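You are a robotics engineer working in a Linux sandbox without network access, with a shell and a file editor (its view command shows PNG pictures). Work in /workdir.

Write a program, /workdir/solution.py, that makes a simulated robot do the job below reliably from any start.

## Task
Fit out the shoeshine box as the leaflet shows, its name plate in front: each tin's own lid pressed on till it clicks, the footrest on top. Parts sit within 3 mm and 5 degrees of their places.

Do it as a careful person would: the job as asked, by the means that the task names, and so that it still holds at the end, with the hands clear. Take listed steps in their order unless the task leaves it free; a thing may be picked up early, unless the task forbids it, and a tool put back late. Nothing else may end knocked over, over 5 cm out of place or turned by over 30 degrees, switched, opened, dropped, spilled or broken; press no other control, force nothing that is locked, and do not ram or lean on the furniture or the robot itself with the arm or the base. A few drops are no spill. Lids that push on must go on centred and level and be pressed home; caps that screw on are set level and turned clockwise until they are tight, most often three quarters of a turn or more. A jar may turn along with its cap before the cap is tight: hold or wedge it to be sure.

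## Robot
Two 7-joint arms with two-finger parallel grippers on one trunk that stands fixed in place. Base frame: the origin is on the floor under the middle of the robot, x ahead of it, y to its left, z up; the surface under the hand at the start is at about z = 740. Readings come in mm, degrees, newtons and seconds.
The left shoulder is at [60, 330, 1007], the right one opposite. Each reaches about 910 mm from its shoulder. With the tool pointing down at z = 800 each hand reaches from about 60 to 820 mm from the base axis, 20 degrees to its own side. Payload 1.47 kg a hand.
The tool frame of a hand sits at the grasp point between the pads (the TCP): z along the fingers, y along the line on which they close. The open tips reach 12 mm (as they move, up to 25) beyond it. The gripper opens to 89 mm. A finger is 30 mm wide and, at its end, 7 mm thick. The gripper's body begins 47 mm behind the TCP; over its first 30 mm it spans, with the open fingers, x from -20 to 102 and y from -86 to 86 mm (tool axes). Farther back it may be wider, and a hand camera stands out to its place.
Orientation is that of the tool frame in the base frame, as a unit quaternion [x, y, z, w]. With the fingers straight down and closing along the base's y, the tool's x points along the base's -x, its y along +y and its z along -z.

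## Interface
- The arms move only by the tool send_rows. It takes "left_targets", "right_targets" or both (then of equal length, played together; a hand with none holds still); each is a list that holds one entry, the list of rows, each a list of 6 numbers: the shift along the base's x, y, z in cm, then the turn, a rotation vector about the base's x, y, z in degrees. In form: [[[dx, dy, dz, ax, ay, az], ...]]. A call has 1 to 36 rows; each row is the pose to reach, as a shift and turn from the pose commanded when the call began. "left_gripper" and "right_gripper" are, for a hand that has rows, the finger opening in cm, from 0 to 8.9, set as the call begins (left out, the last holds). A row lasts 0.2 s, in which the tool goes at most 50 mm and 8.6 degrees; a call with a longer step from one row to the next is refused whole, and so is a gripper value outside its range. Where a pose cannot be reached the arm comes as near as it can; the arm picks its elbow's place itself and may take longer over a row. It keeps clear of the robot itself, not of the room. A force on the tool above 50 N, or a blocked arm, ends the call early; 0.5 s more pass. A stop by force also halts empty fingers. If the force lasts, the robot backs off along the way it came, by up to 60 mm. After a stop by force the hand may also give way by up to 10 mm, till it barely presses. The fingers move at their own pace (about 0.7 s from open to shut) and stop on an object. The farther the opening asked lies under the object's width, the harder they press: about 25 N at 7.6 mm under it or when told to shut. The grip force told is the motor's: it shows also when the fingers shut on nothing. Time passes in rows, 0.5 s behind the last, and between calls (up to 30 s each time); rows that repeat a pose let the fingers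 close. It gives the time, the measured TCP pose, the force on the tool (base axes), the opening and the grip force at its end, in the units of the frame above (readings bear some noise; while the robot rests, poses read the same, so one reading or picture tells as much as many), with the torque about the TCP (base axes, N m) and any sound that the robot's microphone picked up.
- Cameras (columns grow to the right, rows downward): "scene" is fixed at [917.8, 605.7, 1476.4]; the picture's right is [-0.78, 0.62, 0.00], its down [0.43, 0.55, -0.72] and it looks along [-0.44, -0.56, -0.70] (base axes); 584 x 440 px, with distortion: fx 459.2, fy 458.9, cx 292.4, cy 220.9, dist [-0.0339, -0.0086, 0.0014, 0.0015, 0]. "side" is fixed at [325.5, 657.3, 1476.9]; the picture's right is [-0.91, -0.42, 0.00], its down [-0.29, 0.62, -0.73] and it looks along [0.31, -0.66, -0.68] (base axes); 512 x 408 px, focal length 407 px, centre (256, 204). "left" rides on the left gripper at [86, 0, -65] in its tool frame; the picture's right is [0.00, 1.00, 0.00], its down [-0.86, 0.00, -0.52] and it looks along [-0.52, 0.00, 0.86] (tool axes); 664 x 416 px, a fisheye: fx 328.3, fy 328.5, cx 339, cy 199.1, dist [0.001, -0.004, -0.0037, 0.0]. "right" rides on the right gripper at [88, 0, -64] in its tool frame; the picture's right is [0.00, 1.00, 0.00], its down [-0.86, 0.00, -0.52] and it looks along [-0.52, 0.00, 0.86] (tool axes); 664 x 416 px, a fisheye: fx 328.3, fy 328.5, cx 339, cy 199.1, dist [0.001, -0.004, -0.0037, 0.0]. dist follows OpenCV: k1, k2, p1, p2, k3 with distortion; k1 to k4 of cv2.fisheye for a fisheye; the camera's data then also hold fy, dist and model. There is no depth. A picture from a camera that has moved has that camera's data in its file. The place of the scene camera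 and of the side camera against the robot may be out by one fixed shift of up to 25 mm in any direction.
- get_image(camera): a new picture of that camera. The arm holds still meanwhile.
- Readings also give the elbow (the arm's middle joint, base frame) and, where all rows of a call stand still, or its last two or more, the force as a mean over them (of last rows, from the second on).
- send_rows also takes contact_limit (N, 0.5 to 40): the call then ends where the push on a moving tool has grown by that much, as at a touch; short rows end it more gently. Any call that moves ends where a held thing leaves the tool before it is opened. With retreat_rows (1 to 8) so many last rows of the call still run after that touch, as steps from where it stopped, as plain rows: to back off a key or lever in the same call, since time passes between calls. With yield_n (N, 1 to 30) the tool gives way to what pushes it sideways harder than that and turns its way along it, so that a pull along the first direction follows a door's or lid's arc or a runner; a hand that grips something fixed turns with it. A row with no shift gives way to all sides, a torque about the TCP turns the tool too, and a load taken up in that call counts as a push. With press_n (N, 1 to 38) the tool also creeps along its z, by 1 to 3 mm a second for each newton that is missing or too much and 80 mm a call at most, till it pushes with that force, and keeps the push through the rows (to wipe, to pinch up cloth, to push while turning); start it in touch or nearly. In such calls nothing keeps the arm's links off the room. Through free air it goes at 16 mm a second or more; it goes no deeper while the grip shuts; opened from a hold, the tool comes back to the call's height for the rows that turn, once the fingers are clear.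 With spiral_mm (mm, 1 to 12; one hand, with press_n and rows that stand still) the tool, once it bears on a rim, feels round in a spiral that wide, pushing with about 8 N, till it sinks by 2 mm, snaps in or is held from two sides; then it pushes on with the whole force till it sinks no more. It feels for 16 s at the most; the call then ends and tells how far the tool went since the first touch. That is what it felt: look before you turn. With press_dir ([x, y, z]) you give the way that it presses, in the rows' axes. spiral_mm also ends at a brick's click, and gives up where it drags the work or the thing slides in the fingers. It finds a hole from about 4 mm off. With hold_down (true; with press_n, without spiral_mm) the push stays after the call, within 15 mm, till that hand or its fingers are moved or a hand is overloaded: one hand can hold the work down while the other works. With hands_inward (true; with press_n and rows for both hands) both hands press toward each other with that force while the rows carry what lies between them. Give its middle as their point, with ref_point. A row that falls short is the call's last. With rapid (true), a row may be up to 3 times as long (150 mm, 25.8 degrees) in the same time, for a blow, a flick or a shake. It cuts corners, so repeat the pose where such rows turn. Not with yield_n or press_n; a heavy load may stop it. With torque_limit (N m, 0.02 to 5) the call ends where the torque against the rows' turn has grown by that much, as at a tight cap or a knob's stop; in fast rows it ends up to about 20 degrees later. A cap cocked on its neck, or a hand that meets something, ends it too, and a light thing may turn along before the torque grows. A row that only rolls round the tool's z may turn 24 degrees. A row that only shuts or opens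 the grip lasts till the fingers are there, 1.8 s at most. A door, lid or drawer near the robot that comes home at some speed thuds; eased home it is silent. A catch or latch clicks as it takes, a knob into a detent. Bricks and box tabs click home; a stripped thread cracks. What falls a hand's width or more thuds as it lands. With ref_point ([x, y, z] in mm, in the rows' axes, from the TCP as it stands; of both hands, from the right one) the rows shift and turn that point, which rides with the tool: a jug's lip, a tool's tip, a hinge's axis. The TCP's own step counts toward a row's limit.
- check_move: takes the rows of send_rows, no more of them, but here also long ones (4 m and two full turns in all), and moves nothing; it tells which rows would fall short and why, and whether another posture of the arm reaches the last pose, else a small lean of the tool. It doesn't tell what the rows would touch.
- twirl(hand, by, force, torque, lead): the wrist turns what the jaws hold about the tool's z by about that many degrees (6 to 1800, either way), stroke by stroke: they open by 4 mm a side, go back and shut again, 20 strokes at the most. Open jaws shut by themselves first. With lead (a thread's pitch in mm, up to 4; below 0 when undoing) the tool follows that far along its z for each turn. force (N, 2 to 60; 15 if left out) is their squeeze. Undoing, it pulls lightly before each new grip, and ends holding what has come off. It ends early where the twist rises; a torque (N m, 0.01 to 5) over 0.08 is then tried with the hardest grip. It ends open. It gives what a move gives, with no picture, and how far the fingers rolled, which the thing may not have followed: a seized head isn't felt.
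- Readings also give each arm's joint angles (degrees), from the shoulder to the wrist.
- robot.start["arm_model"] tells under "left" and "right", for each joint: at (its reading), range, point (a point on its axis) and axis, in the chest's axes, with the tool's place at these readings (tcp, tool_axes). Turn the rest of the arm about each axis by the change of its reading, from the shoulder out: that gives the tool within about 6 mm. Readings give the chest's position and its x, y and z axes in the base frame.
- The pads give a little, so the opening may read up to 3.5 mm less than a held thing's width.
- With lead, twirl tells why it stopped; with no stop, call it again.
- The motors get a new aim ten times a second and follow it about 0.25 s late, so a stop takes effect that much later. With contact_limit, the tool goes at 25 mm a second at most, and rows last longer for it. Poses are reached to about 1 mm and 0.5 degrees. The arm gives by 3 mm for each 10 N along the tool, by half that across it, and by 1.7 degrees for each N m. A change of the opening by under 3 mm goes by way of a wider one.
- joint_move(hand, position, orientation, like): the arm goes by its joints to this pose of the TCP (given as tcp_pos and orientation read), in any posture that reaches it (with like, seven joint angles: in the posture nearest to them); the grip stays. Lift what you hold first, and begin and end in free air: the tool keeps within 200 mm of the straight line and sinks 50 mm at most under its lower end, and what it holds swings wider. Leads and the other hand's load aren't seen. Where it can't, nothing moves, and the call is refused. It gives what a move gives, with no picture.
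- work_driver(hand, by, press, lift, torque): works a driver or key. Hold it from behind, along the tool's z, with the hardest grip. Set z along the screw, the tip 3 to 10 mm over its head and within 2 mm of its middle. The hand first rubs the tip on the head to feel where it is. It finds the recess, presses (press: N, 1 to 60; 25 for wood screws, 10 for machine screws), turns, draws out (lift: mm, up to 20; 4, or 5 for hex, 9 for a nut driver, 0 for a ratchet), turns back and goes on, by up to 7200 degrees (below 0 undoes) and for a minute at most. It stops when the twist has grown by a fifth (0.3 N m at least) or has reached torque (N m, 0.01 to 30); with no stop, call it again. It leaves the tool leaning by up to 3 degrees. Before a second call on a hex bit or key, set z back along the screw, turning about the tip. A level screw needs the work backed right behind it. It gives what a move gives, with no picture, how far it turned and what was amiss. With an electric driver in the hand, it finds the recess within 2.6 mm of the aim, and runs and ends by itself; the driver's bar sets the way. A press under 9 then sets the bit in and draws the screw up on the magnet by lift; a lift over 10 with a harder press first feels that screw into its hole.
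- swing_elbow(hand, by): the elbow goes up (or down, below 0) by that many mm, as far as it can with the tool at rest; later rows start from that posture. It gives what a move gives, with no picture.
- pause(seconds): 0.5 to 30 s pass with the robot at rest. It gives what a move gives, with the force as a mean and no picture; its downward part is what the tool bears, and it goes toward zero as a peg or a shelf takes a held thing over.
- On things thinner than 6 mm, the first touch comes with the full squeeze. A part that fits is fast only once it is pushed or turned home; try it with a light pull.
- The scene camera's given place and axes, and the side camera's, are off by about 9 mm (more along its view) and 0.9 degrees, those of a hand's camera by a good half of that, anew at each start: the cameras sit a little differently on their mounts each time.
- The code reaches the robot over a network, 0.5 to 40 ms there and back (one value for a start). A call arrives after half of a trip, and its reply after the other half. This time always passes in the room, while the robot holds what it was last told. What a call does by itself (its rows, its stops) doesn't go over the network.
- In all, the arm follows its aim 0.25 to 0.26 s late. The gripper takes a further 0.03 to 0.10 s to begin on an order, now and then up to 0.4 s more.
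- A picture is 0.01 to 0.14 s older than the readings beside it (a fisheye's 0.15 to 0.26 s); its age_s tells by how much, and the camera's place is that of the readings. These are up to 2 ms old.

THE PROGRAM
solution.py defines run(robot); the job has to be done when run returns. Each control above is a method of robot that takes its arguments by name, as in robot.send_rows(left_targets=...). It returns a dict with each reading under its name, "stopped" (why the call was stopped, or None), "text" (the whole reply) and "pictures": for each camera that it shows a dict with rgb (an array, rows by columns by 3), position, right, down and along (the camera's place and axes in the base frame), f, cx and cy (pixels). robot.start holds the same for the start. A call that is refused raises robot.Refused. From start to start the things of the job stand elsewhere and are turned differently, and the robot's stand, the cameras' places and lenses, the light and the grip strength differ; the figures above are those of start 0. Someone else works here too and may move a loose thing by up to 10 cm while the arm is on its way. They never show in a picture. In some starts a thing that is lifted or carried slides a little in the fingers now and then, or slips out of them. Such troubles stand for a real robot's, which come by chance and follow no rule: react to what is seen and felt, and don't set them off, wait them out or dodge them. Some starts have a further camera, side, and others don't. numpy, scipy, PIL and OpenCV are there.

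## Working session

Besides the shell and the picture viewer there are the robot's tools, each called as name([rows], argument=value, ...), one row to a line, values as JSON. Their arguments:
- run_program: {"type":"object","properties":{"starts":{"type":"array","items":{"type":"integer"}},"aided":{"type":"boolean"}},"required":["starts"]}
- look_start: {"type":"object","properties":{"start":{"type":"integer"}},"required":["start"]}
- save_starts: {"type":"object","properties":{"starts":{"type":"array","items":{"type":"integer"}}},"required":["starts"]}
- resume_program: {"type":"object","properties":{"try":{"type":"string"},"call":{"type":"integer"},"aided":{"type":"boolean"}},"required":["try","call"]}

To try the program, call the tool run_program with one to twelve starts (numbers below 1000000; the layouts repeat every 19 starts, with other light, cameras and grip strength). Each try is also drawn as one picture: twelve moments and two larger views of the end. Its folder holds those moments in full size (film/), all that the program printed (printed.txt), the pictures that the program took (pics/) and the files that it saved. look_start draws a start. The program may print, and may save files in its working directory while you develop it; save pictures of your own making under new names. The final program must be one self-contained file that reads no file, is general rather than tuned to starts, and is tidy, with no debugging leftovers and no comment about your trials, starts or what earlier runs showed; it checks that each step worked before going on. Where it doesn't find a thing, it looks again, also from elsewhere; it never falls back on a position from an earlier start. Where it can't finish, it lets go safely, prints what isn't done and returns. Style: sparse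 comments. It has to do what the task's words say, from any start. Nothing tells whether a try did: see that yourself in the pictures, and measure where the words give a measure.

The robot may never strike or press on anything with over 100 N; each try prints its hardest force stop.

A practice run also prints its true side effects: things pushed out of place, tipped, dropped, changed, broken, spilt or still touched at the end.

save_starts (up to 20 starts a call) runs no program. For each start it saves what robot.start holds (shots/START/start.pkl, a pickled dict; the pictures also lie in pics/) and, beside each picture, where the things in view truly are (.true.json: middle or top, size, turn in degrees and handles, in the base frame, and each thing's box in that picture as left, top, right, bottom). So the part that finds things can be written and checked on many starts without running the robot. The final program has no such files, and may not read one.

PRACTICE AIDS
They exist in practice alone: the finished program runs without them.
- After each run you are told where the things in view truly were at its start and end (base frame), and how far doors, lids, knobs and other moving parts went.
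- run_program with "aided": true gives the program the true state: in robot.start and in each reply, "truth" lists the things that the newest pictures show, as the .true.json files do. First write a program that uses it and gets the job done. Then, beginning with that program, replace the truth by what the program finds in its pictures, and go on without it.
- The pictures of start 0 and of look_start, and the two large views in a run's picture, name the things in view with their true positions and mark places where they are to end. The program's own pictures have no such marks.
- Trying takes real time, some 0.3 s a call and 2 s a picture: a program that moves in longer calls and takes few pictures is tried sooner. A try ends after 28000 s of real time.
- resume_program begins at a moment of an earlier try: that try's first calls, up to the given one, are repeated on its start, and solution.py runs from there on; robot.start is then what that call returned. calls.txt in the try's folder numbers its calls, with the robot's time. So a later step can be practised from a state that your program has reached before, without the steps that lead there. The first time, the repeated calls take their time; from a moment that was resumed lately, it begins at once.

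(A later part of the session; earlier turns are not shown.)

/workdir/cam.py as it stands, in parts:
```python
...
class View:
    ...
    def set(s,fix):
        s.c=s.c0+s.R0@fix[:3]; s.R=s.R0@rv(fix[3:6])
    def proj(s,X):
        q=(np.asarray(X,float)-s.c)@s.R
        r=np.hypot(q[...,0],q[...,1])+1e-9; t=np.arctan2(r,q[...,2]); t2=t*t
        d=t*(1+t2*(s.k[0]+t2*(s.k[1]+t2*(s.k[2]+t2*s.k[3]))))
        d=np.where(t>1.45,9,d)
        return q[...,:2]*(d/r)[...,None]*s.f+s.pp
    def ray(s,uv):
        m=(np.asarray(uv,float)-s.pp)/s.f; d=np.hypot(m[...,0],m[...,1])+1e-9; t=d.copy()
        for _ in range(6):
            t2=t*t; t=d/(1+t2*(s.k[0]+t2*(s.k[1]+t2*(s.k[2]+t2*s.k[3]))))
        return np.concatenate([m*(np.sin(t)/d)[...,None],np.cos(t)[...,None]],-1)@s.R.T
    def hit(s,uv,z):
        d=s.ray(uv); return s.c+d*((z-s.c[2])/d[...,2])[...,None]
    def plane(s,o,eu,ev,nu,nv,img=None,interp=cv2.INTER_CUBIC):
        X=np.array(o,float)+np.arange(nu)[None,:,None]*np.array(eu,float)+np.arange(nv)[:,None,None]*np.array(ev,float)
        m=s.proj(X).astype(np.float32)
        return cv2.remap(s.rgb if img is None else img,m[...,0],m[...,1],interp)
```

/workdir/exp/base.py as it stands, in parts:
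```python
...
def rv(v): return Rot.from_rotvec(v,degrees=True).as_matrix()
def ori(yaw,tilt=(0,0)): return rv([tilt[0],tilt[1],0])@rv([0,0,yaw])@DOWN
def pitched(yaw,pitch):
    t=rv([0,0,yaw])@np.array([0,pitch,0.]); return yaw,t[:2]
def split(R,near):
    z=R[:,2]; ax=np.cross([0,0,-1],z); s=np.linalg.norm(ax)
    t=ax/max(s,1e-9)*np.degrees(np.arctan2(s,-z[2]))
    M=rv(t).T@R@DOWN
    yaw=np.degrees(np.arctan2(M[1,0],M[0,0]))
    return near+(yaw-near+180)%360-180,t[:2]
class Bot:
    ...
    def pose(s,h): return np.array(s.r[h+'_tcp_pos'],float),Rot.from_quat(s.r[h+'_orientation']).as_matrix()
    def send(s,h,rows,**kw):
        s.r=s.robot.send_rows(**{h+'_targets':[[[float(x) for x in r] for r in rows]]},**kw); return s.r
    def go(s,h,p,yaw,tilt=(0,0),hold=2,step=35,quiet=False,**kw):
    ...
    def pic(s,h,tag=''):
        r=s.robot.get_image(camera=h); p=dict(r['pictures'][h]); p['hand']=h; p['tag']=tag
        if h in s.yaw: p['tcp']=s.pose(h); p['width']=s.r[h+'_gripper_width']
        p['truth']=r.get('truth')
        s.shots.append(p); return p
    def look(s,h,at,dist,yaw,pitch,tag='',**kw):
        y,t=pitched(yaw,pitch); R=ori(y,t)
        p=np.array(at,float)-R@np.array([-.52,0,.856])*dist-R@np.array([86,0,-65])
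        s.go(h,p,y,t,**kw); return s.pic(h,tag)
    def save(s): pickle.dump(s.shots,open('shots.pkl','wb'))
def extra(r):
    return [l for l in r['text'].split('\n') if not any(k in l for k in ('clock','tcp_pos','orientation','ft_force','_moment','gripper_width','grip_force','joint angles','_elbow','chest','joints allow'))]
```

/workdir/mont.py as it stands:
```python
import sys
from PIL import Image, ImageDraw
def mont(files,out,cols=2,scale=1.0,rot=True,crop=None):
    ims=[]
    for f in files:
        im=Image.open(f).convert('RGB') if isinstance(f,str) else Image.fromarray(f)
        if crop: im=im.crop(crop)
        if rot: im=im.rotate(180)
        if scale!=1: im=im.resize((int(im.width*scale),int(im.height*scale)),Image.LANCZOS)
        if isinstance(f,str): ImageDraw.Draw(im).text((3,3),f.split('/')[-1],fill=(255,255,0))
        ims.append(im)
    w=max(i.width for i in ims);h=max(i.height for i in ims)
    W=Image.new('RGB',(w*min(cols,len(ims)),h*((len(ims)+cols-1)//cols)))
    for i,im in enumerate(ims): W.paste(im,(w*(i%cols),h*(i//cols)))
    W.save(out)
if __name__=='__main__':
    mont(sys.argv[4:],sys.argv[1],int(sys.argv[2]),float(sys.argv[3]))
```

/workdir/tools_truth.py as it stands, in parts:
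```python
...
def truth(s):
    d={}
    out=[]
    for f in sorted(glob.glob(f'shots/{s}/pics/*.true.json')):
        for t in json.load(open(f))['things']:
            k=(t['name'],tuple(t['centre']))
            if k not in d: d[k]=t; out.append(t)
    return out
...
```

View /workdir/v/a.png

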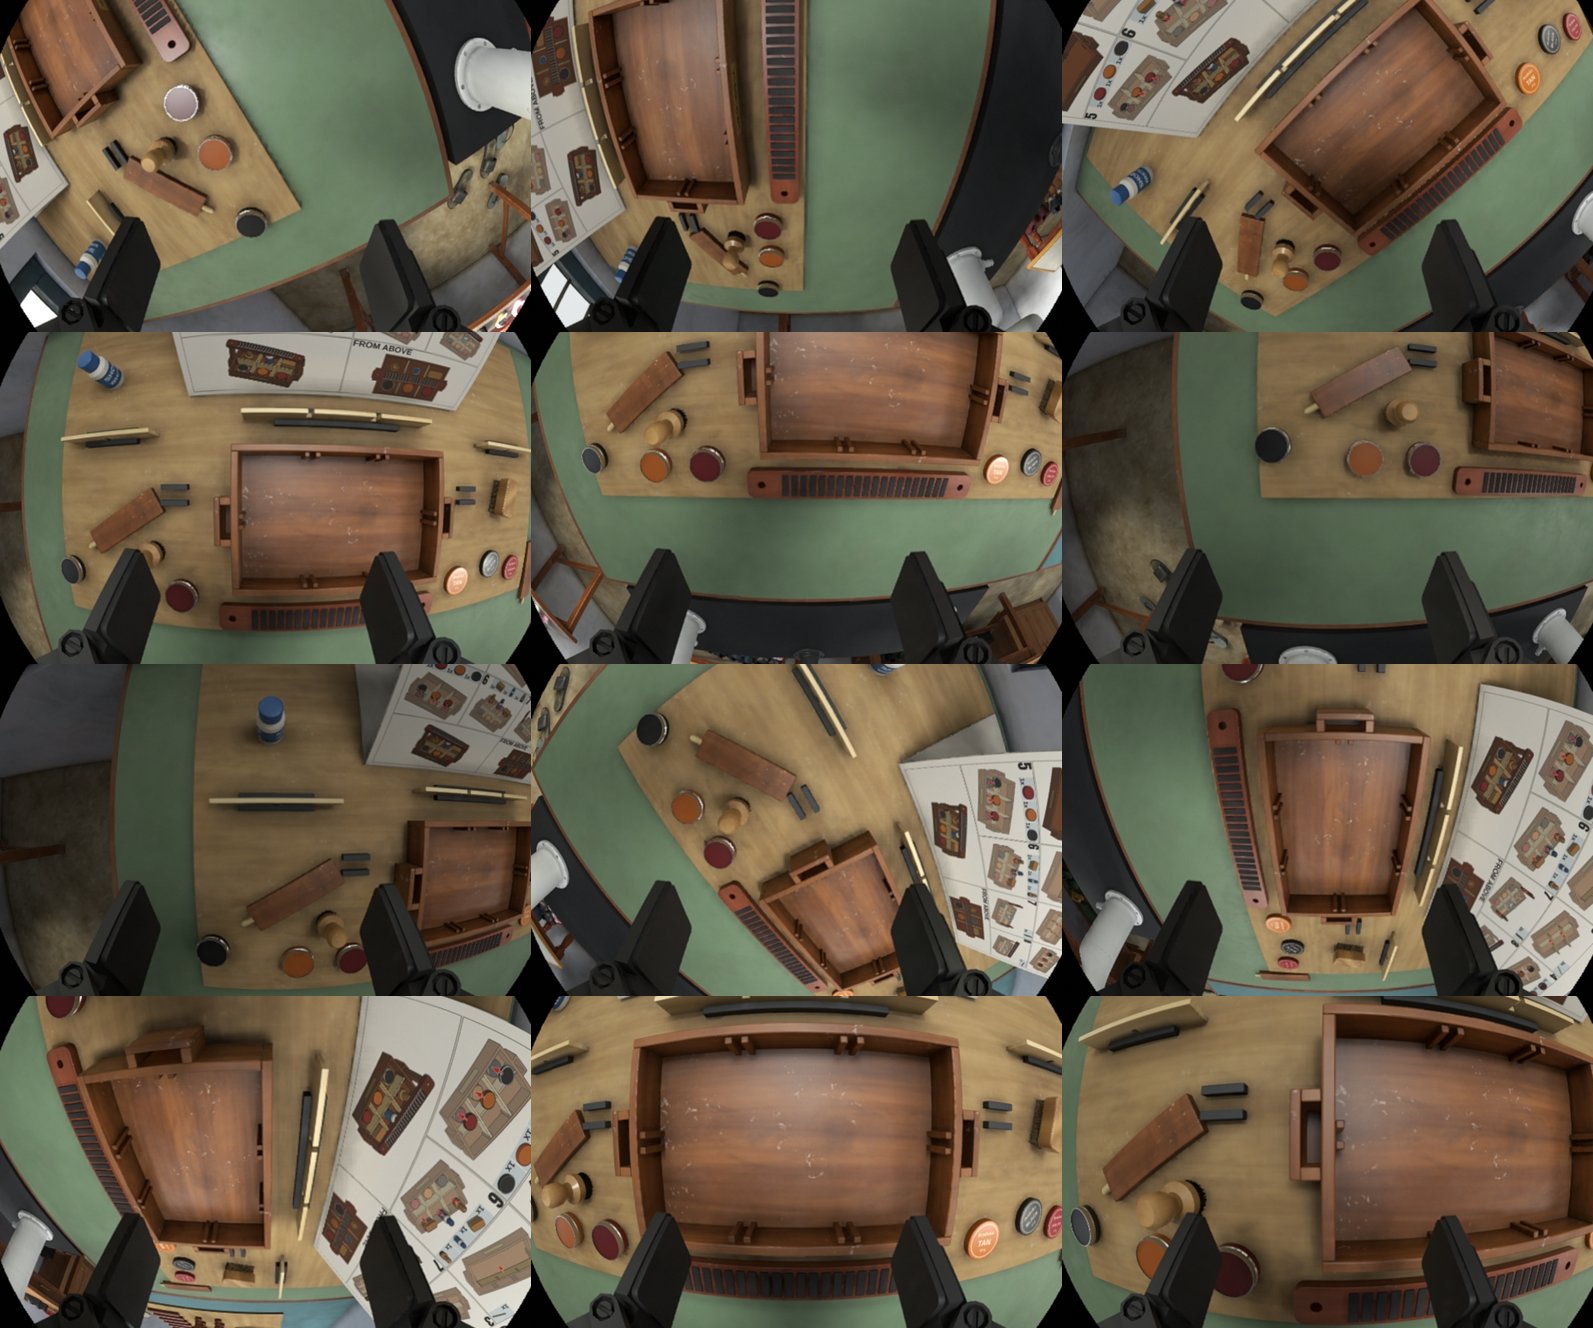

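```bash
cd /workdir; cat > calib0.py <<'E'
from cam import *
import time
S=pickle.load(open('runs/003_start0/shots.pkl','rb'))
def fingermask(S,h):
    ims=[cv2.cvtColor(p['rgb'],cv2.COLOR_RGB2GRAY) for p in S if p['hand']==h and p['width']>85]
    m=(np.percentile(ims,70,axis=0)<45).astype(np.uint8)
    return 1-cv2.dilate(m,np.ones((15,15)))
M={h:fingermask(S,h) for h in('left','right')}
V=[View(p) for p in S]
sift=cv2.SIFT_create(1500,contrastThreshold=0.02)
def feats(v):
    res=max(0.6,(v.c[2]-760)/330*0.9); c=v.hit([[332,200]],760)[0]
    n=int(800)
    o=c-[n/2*res,n/2*res,0]
    g=cv2.cvtColor(v.rgb,cv2.COLOR_RGB2GRAY); g=np.clip(g*(110/np.median(g)),0,255).astype(np.uint8)
    im=v.plane(o,[res,0,0],[0,res,0],n,n,g); m=v.plane(o,[res,0,0],[0,res,0],n,n,M[v.hand],cv2.INTER_NEAREST)
    m=cv2.erode(m,np.ones((11,11)))
    k,d=sift.detectAndCompute(im,m)
    P=np.array([[*(np.array(x.pt)-0.25)*res,0] for x in k])+o
    return v.proj(P),d
idx=[i for i,p in enumerate(S) if p['tag'] in('survey','part')]
t=time.time()
F={i:feats(V[i]) for i in idx}
print('feat',time.time()-t,[len(F[i][0]) for i in idx])
pairs=[]
bf=cv2.BFMatcher()
def gap(c1,d1,c2,d2):
    n=np.cross(d1,d2); nn=np.linalg.norm(n,axis=1)
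    b=c2-c1
    t1=(np.cross(b,d2)*n).sum(1)/nn**2; t2=(np.cross(b,d1)*n).sum(1)/nn**2
    return (b*n).sum(1)/nn,t1,t2
for i in idx:
    for j in idx:
        if j<=i: continue
        m=bf.knnMatch(F[i][1],F[j][1],k=2)
        m=np.array([(a.queryIdx,a.trainIdx) for a,b in m if a.distance<0.7*b.distance])
        if len(m)<5: continue
        u1,u2=F[i][0][m[:,0]],F[j][0][m[:,1]]
        g,t1,t2=gap(V[i].c[None],V[i].ray(u1),V[j].c[None],V[j].ray(u2))
        X=V[i].c+V[i].ray(u1)*t1[:,None]
        ok=(abs(g)<20)&(t1>50)&(t2>50)&(X[:,2]>700)&(X[:,2]<850)&(X[:,0]>200)
        if ok.sum()>3: pairs.append((i,j,u1[ok],u2[ok]))
print(len(pairs),sum(len(p[2]) for p in pairs),time.time()-t)
def solve(pairs,perview=False):
    I=np.concatenate([[p[0]]*len(p[2]) for p in pairs]);J=np.concatenate([[p[1]]*len(p[2]) for p in pairs])
    for v in V: v.set(np.zeros(6))
    D1=np.concatenate([V[p[0]].ray(p[2])@V[p[0]].R for p in pairs]);D2=np.concatenate([V[p[1]].ray(p[3])@V[p[1]].R for p in pairs])
    def res(x,full=False):
        for n,v in enumerate(V): v.set(x[:6] if v.hand=='left' else x[6:12])
        C=np.array([v.c for v in V]);R=np.array([v.R for v in V])
        d1=np.einsum('nij,nj->ni',R[I],D1)
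        g,t1,t2=gap(C[I],d1,C[J],np.einsum('nij,nj->ni',R[J],D2))
        if full: return g,C[I]+d1*t1[:,None]
        return np.concatenate([g/np.hypot(t1,t2)*328,x*np.tile([.2]*3+[2]*3,2)*.3])
    x=np.zeros(12)
    for fs in (3,1,.4):
        r=least_squares(res,x,loss='cauchy',f_scale=fs); x=r.x
    e=res(x)[:-12]
    print(x.round(2),'med px',np.median(abs(e)).round(3),len(e))
    return x,res(x,True)
x,(g,X)=solve(pairs)
np.save('fix003.npy',x)
h,e=np.histogram(X[abs(g)<.3,2],np.arange(735,805,1)); print([(int(a),b) for a,b in zip(e,h.tolist()) if b>25])
for sub in ([0,1,2,3,4,5,6,27,28,29,30,31,32,33],[7,8,9,10,11,12,34,35,36,37,38,39],list(range(22)),list(range(27,46)),[1,3,5,8,28,30,32,35]):
    solve([p for p in pairs if p[0] in sub and p[1] in sub])
E
python3 calib0.py
```

```text
feat 16.343356370925903 [700, 618, 1373, 1153, 742, 607, 818, 1204, 989, 982, 648, 571, 807, 490, 414, 310, 310, 348, 296, 222, 184, 420, 1061, 792, 1378, 1184, 875, 870, 928, 1387, 1331, 1426, 751, 680, 1202, 611, 488, 427, 480, 455, 189]
406 7153 29.8032443523407
[ 4.44  0.2  10.51  0.23  0.37 -0.19  4.12  9.02 -4.34 -0.08  0.62 -0.03] med px 0.306 7153
[(748, 57), (749, 59), (750, 30), (752, 27), (754, 34), (755, 150), (756, 205), (757, 235), (758, 375), (759, 393), (760, 137), (761, 80), (762, 89), (763, 57), (764, 37), (795, 30), (797, 29), (798, 65), (799, 40), (800, 49)]
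[ 4.88  0.6  10.28  0.21  0.33 -0.24  3.98 10.   -5.2   0.03  0.63 -0.07] med px 0.229 1380
[ 4.05 -0.2   9.07  0.11  0.42 -0.14  4.78  8.27 -5.52 -0.28  0.52  0.06] med px 0.263 1312
[ 4.56 -0.24 10.14  0.18  0.37 -0.2   0.    0.    0.    0.    0.    0.  ] med px 0.32 2255
[ 0.    0.    0.    0.    0.    0.    4.25  9.07 -4.29 -0.11  0.63 -0.08] med px 0.242 3096
[ 3.52  0.08 10.87  0.22  0.51 -0.12  4.03  9.58 -4.79 -0.03  0.66  0.04] med px 0.338 454
```

```bash
cd /workdir; cat > meas.py <<'E'
from cam import *
from PIL import Image
S=pickle.load(open('runs/003_start0/shots.pkl','rb')); x=np.load('fix003.npy')
V=[View(p,x[:6] if p['hand']=='left' else x[6:]) for p in S]
def grid(v,o,eu,ev,ur,vr,res=0.1,step=5,gain=None):
    o=np.array(o,float);eu=np.array(eu,float);ev=np.array(ev,float)
    nu=int((ur[1]-ur[0])/res);nv=int((vr[1]-vr[0])/res)
    im=v.plane(o+eu*ur[0]+ev*vr[1],eu*res,-ev*res,nu,nv)
    g=gain or 235/np.percentile(im,98)
    im=(255*np.clip(im*g/255.,0,1)**0.8).astype(np.uint8)
    ov=im.copy()
    for u in range(int(np.ceil(ur[0]/step))*step,int(ur[1]),step):
        p=int(round((u-ur[0])/res)); cv2.line(ov,(p,0),(p,nv),(0,255,255),1)
    for w in range(int(np.ceil(vr[0]/step))*step,int(vr[1]),step):
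        p=int(round((vr[1]-w)/res)); cv2.line(ov,(0,p),(nu,p),(0,255,255),1)
    im=cv2.addWeighted(im,.75,ov,.25,0)
    for u in range(int(np.ceil(ur[0]/step))*step,int(ur[1]),step):
        cv2.putText(im,str(u),(int((u-ur[0])/res)+1,10),0,.33,(255,255,0))
    for w in range(int(np.ceil(vr[0]/step))*step,int(vr[1]),step):
        cv2.putText(im,str(w),(0,int((vr[1]-w)/res)-1),0,.33,(255,255,0))
    return im
def save(rows,f='v/a.png'):
    R=[]
    for r in rows:
        h=max(i.shape[0] for i in r); R.append(np.hstack([np.pad(i,((0,h-i.shape[0]),(0,4),(0,0))) for i in r]))
    w=max(i.shape[1] for i in R)
    Image.fromarray(np.vstack([np.pad(i,((0,4),(0,w-i.shape[1]),(0,0))) for i in R])).save(f)
X,Y,Z=np.eye(3)
E
python3 - <<'E'
from meas import *
B=np.array([616,-67,0.])
save([[grid(V[11],B+[0,0,799],Y,-X,(115,170),(-35,35)),grid(V[11],B+[0,0,793],Y,-X,(115,170),(-35,35)),grid(V[38],B+[0,0,799],-Y,X,(115,170),(-35,35))],
[grid(V[11],B+[0,0,799],Y,X,(25,145),(65,100),res=.14),grid(V[10],B+[0,0,795],Y,X,(25,145),(65,100),res=.14)]])
E
```

```text
(no output)
```

View /workdir/v/a.png

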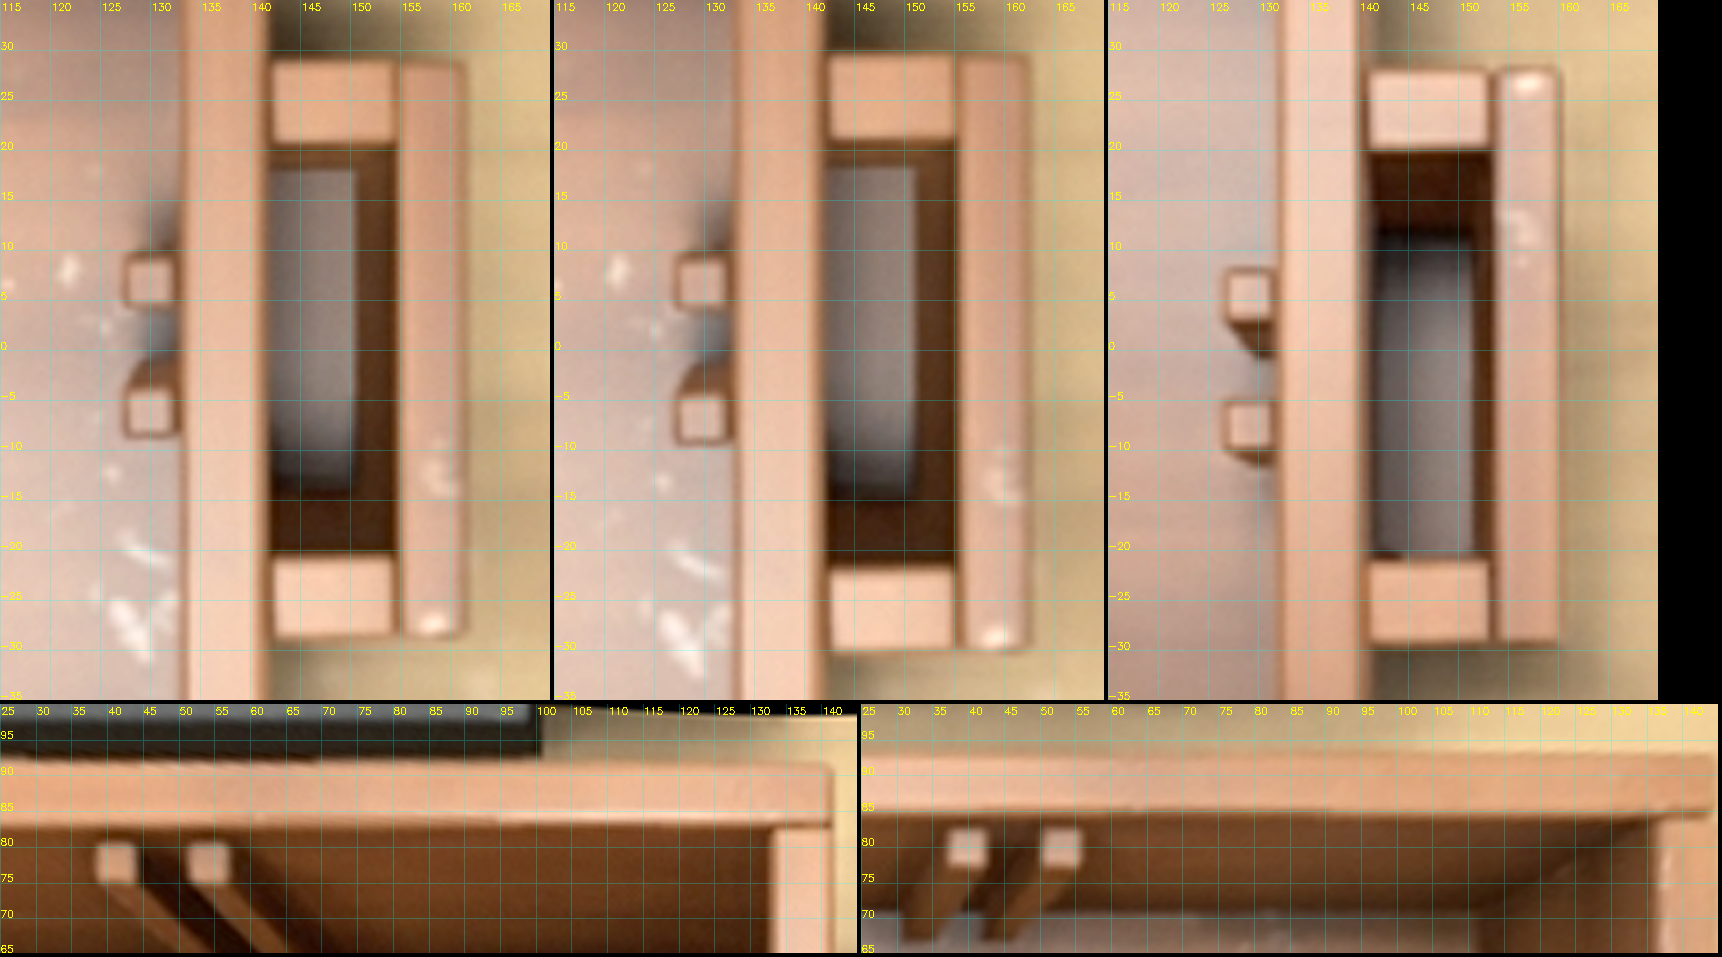

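```bash
cd /workdir; python3 - <<'E'
from meas import *
best=[]
def ims(x0,a,ids,res=.5,ur=(-150,150),vr=(10,150)):
    ev=np.array([np.sin(np.radians(a)),0,np.cos(np.radians(a))])
    return [V[i].plane(np.array([x0,-67,749])-Y*ur[0]+ev*vr[1],-Y*res,-ev*res,int((ur[1]-ur[0])/res),int((vr[1]-vr[0])/res)) for i in ids]
def sc(p):
    A=[cv2.cvtColor(i,cv2.COLOR_RGB2GRAY).astype(np.float32) for i in ims(p[0],p[1],[51,52,30,35,36,3,8],1,vr=(20,200))]
    A=[cv2.GaussianBlur(a,(0,0),1.)-cv2.GaussianBlur(a,(0,0),4) for a in A]
    A=[a/np.sqrt(cv2.GaussianBlur(a*a,(0,0),8)+4) for a in A]
    return -(np.mean(A,0)**2).mean()
r=min((sc((x0,a)),x0,a) for x0 in range(780,815,3) for a in range(20,42,2)); print(r)
from scipy.optimize import minimize
r=minimize(sc,r[1:],method='Nelder-Mead',options=dict(initial_simplex=[r[1:],(r[1]+2,r[2]),(r[1],r[2]+1)])); print(r.x)
x0,a=r.x; ev=np.array([np.sin(np.radians(a)),0,np.cos(np.radians(a))])
save([[grid(V[52],[x0,-67,749],-Y,ev,(15,150),(10,105),res=.13,gain=1.3),grid(V[54],[x0,-67,749],-Y,ev,(-170,170),(0,340),res=.45,step=100,gain=1.2)]])
E
```

```text
(np.float32(-0.38184425), 783, 30)
[782.77142521  29.84951373]
```

View /workdir/v/a.png

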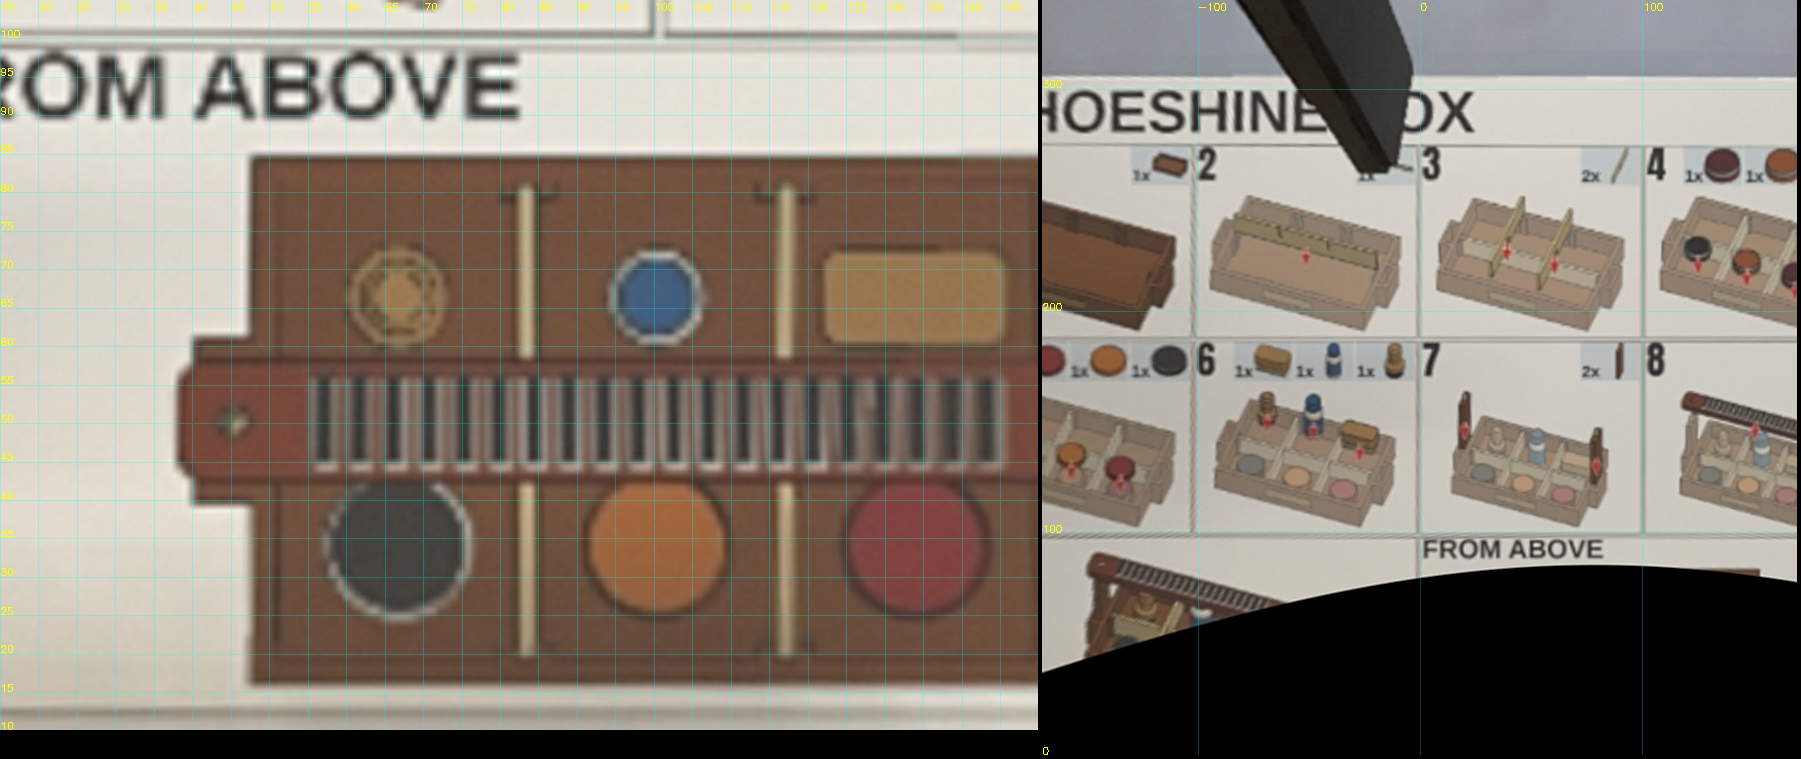

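```bash
cd /workdir; python3 - <<'E'
from meas import *
from mont import mont
mont([S[i]['rgb'] for i in (13,14,15,17,19,20,40,41,42,43,24,26)],'v/b.png',3,0.9,rot=False)
E
```

```text
(no output)
```

View /workdir/v/b.png

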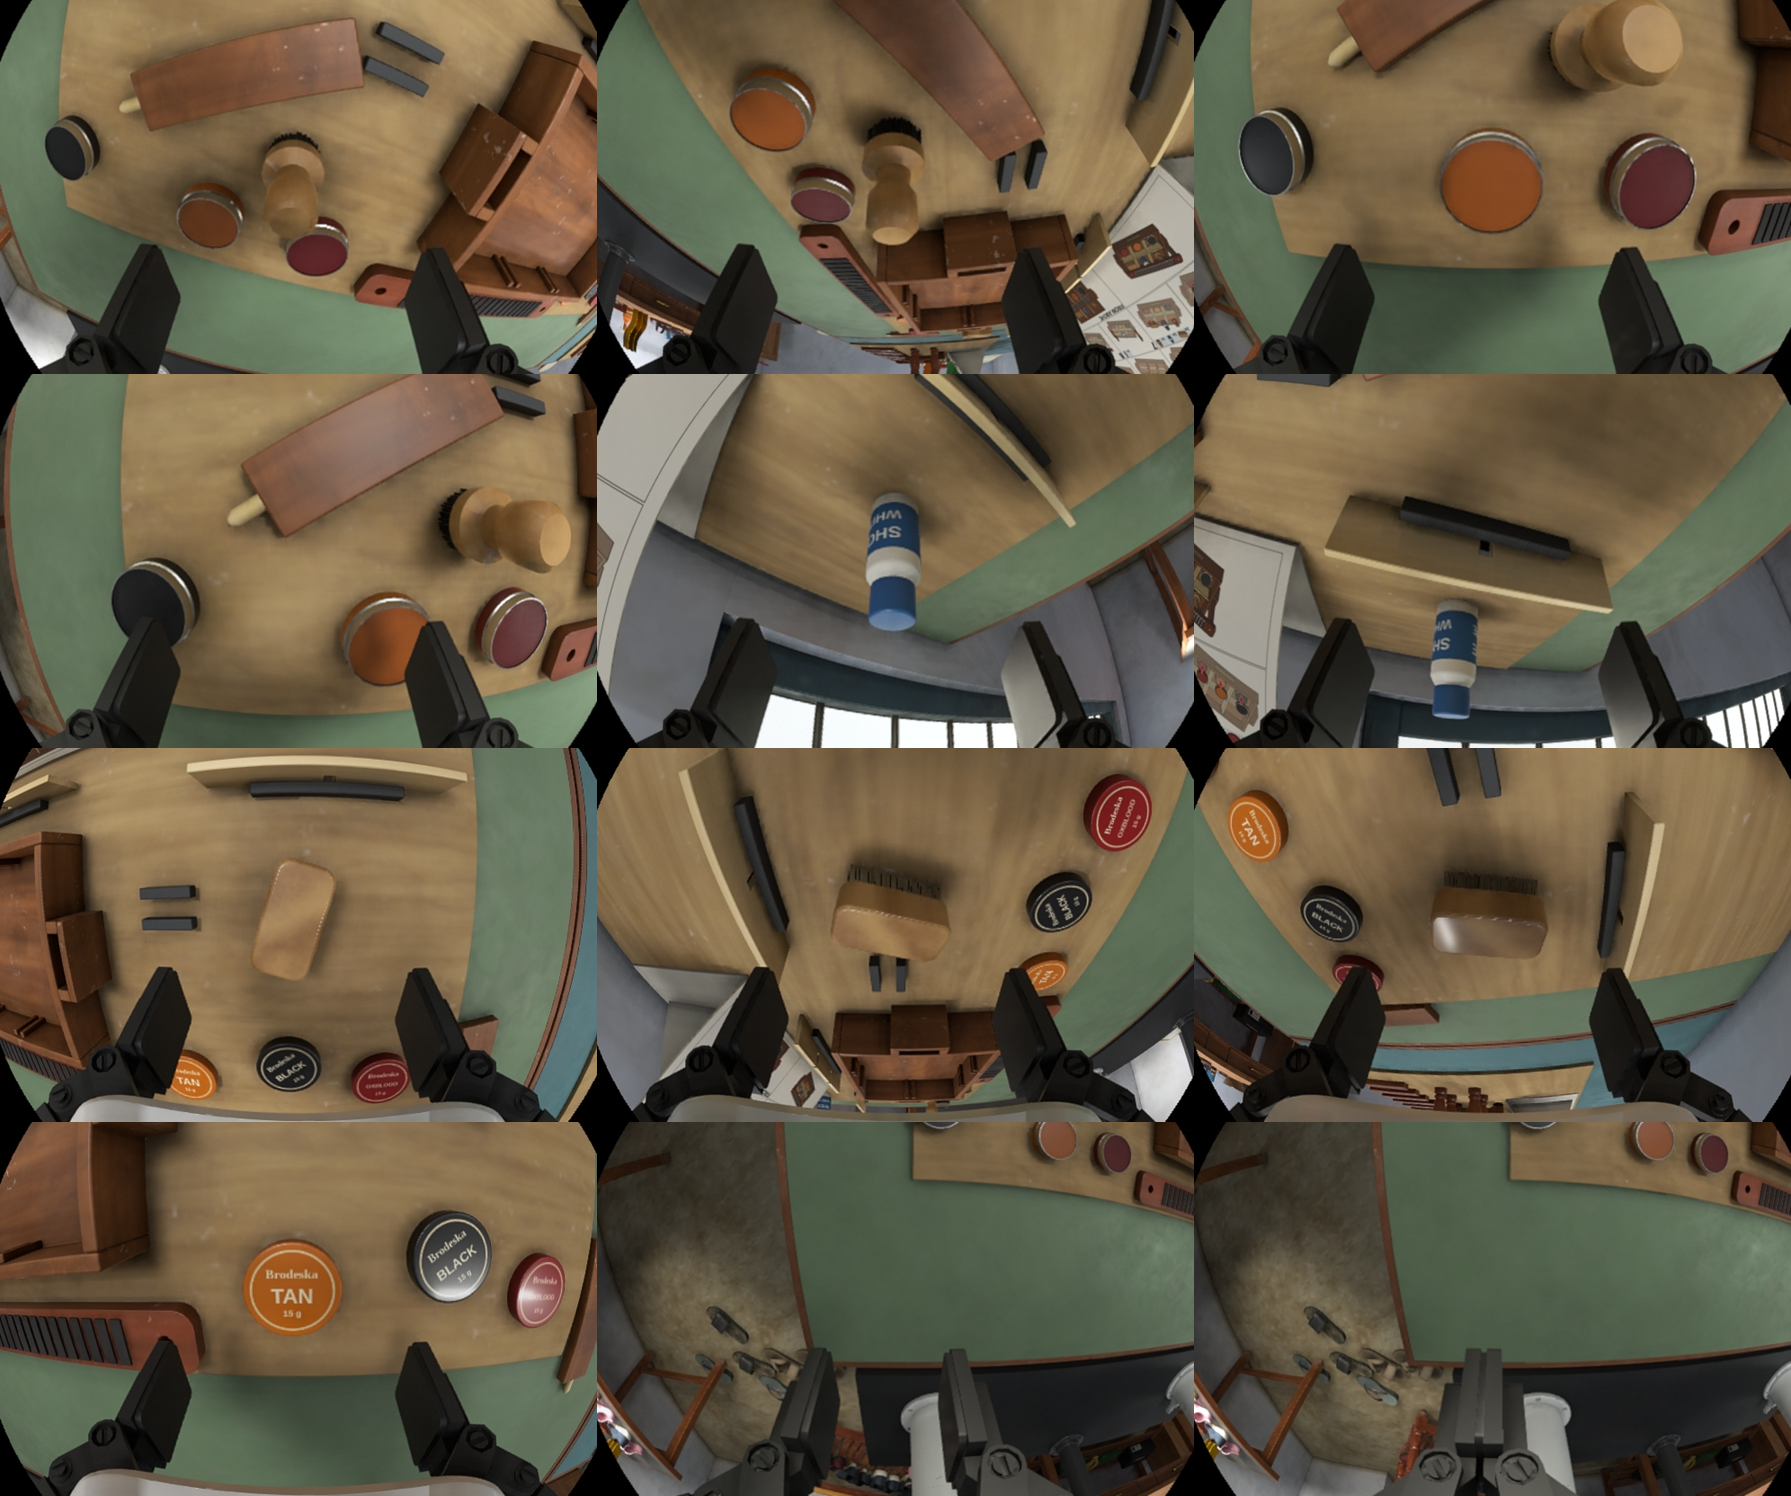

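```bash
cd /workdir; python3 - <<'E'
from meas import *
def side(v,c,ur,vr,res=.14):
    c=np.array(c,float); d=c-v.c; d[2]=0; d/=np.linalg.norm(d); u=np.cross(d,Z)
    print('elev',np.degrees(np.arctan2(v.c[2]-c[2]-30,np.linalg.norm((c-v.c)[:2]))))
    return grid(v,c,u,Z,ur,vr,res)
a=np.radians(-149); eu=np.array([np.sin(a),-np.cos(a),0]); ev=np.cross(Z,eu)
B=np.array([471,-67,0.])
save([[side(V[14],[563,194,749],(-25,25),(-15,85)),side(V[20],[828,276,749],(-25,25),(-15,105),.165),side(V[42],[642,-380,749],(-40,40),(-20,60)),grid(V[40],[642,-380,791],rv([0,0,-107])@X,rv([0,0,-17])@X,(-25,25),(-40,40),.14)],
[grid(V[17],[600,250,761],eu,ev,(-85,85),(-25,25),.14),grid(V[17],[600,250,755],eu,ev,(50,85),(-25,25),.14)],
[grid(V[15],[501,236,769],X,Y,(-30,30),(-30,30),.14),grid(V[43],[501,-288,759],X,Y,(-30,30),(-30,30),.14),grid(V[4],B+[0,0,763],Y,X,(105,175),(-30,30),.14),side(V[14],[501,236,749],(-30,30),(-20,40))]])
E
```

```text
elev 40.22223840473016
elev 22.210883937308548
elev 44.39820513633802
elev 41.66859031106918
```

View /workdir/v/a.png

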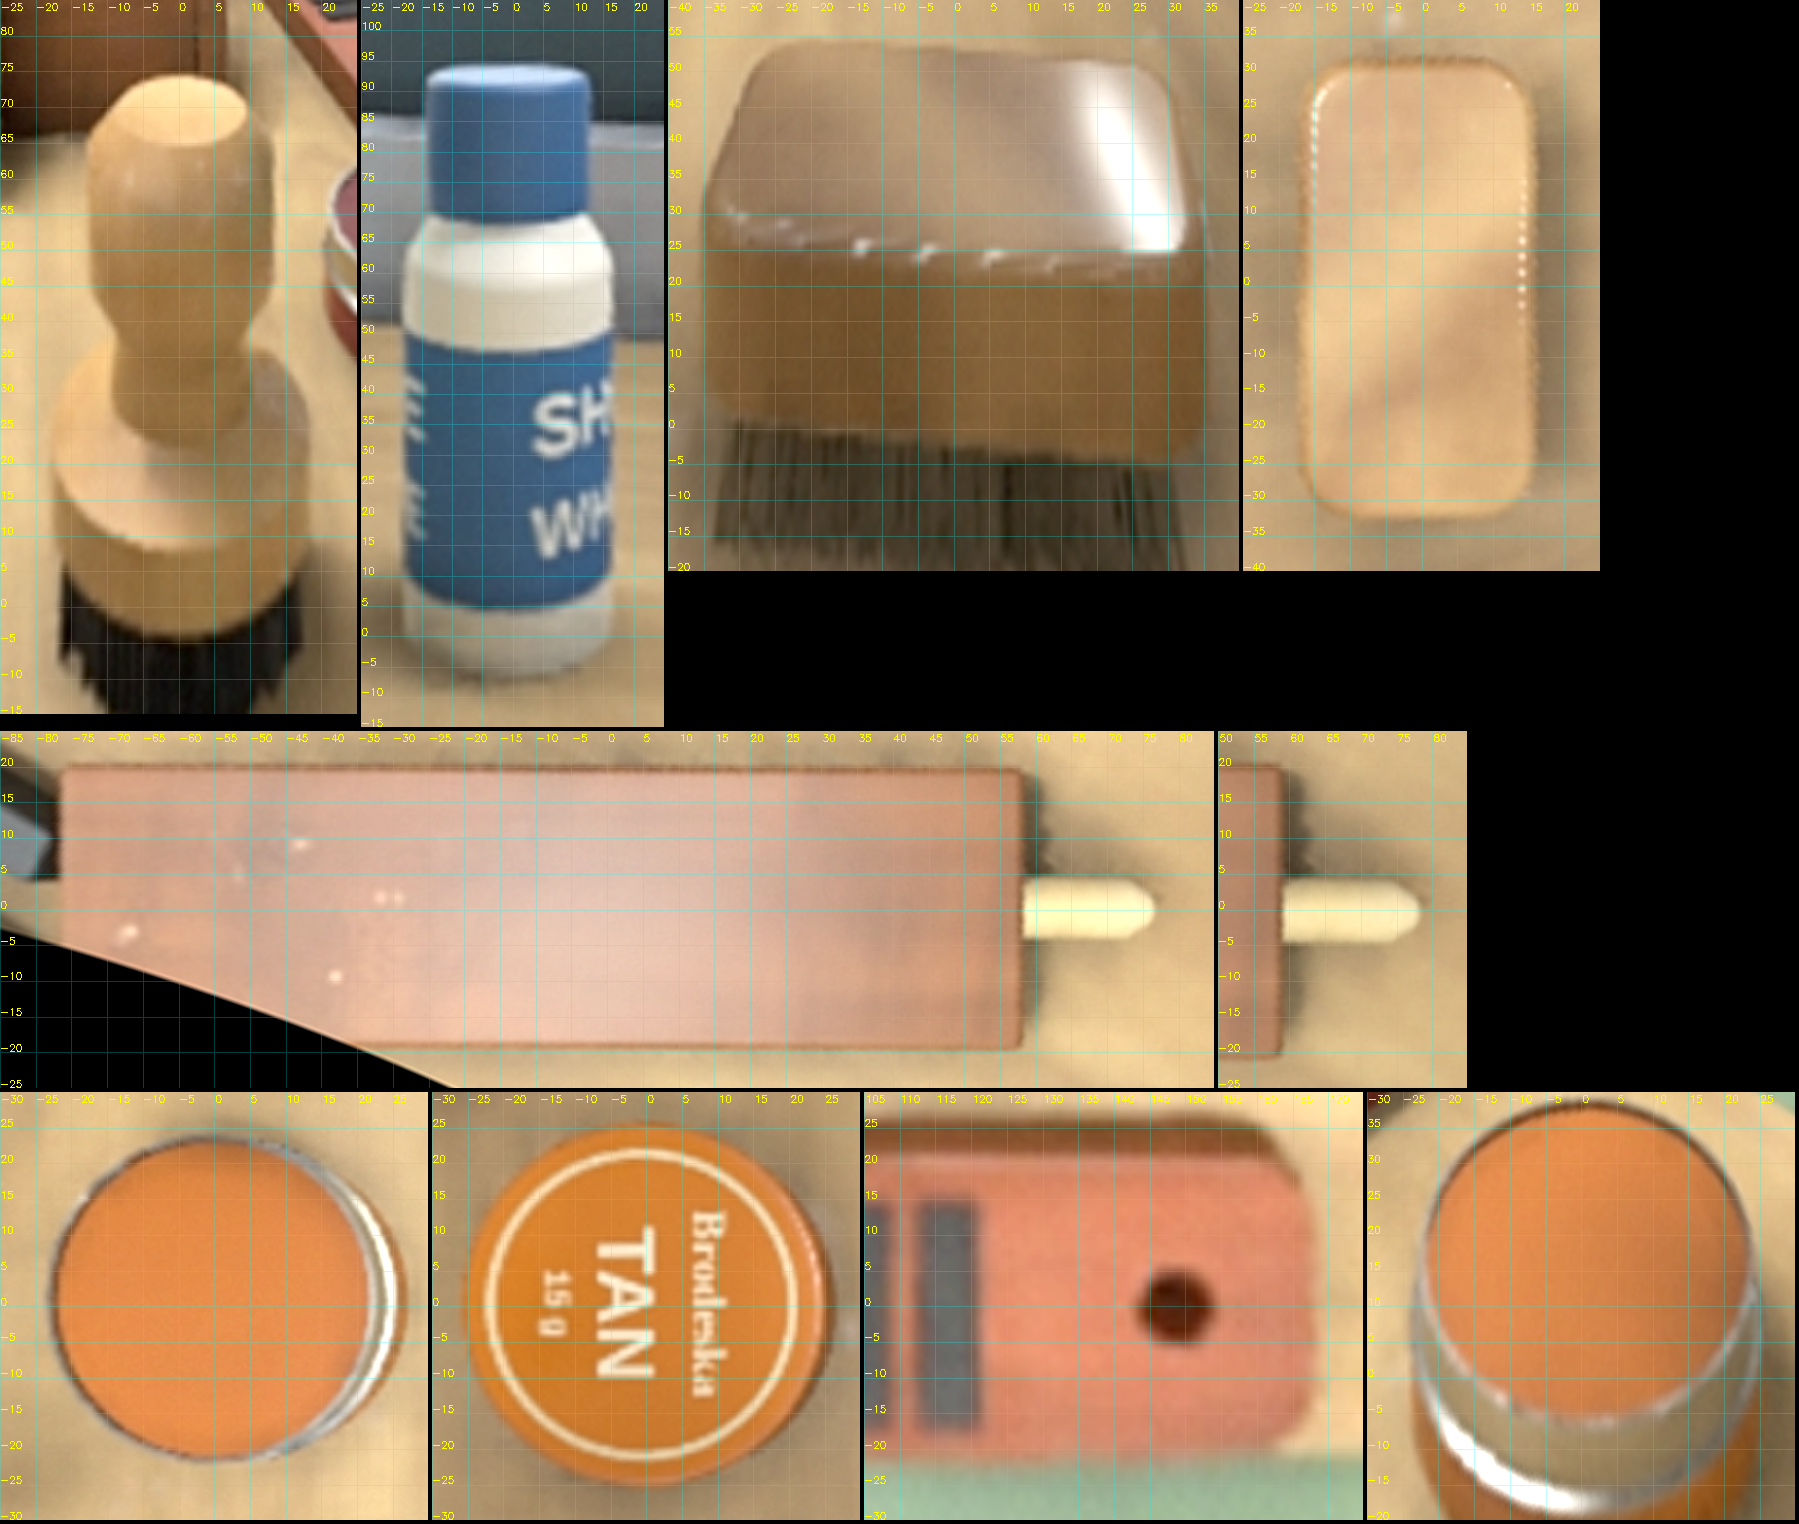

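```bash
cd /workdir
cat >> exp/base.py <<'E'
def margin(h,p,R):
    D=np.array(p)-246.8*R[:,2]-[60,330 if h=='left' else -330,1007]; a=D@R[:,2]
    return 648.9-np.hypot(np.sqrt(D@D-a*a)-76,a)
def goR(b,h,p,R,near=None,**kw):
    y,t=split(R,b.yaw[h] if near is None else near); return b.go(h,p,y,t,**kw)
def grip(b,h,w,n=4):
    r=b.send(h,[[0]*6]*n,**{h+'_gripper':w/10}); print('grip',w,r[h+'_gripper_width'],r[h+'_grip_force'],r[h+'_tcp_pos'],r[h+'_ft_force'],r[h+'_moment'],extra(r)); return r
def tr(r,*names):
    for t in r['truth']:
        if any(n in t['name'] for n in names): print('   TRUTH',t['name'],t['centre'],t['yaw'],t['tilt'],t['foot_top_z'])
E
cat > exp/e3.py <<'E'
def run(robot):
    b=Bot(robot); L,Rr='left','right'
    b.go(L,[430,330,1040],90); b.go(Rr,[430,-330,1040],-120)
    for h,sg in ((L,1),(Rr,-1)):
        for at,d,yaw,pitch in [((666,100),330,120,10),((666,30),300,180,30),((630,50),330,260,10),((600,100),330,200,0)]:
            b.look(h,[at[0],33+sg*at[1],750],d,sg*yaw,pitch,'survey')
        b.go(h,[430,sg*330,1040],sg*180)
    b.go(Rr,[430,-330,1040],-270); b.go(Rr,[400,-130,900],*pitched(-270,-59))
    for yaw,ws in ((180,(89,)),(90,()),(270,(89,50,20))):
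        b.go(L,[400,60,930],yaw)
        for w in ws:
            grip(b,L,w); b.pic(Rr,'gripper'); b.shots[-1]['other']=b.pose(L),w
    b.go(L,[400,60,930],180)
    for w in (20,50):
        grip(b,L,w); b.pic(Rr,'gripper'); b.shots[-1]['other']=b.pose(L),w
    b.go(Rr,[430,-330,1040],-180)
    grip(b,L,24)
    R=rv([0,-9,0])@rv([-35,0,0])@ori(270)
    tip=np.array([801,33+20,775.]); p=tip-24*R[:,2]-[2,0,0]
    print('margin',margin(L,p,R),margin(L,p+[0,0,50],R))
    goR(b,L,[700,60,900],R,270); goR(b,L,p+[-5,0,50],R); goR(b,L,p+[0,0,30],R); goR(b,L,p+[0,0,30],R); b.pic(L,'pre')
    goR(b,L,p,R,step=5,contact_limit=8); goR(b,L,p,R)
    tr(b.pic(L,'at'),'long')
    grip(b,L,0); tr(b.pic(L,'shut'),'long')
    for k in range(4):
        r=b.send(L,[[-.08,0,.4,0,0,0]]*3); print(r[L+'_tcp_pos'],r[L+'_ft_force'],r[L+'_moment'],r[L+'_gripper_width'],r['stopped'],extra(r))
    tr(b.pic(L,'lifted'),'long')
    R2=rv([-35,0,0])@ori(270)
    goR(b,L,p+[-20,0,70],R); tr(b.pic(L,'lifted'),'long')
    goR(b,L,[666,p[1],p[2]+60],R2); goR(b,L,[666,p[1],p[2]+60],R2); tr(b.pic(L,'over'),'long')
    b.look(Rr,[666,-60,800],250,-230,-20,'other'); tr(b.shots[-1],'long')
    b.save()
E
cat exp/base.py exp/e3.py > solution.py
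```

```text
(no output)
```

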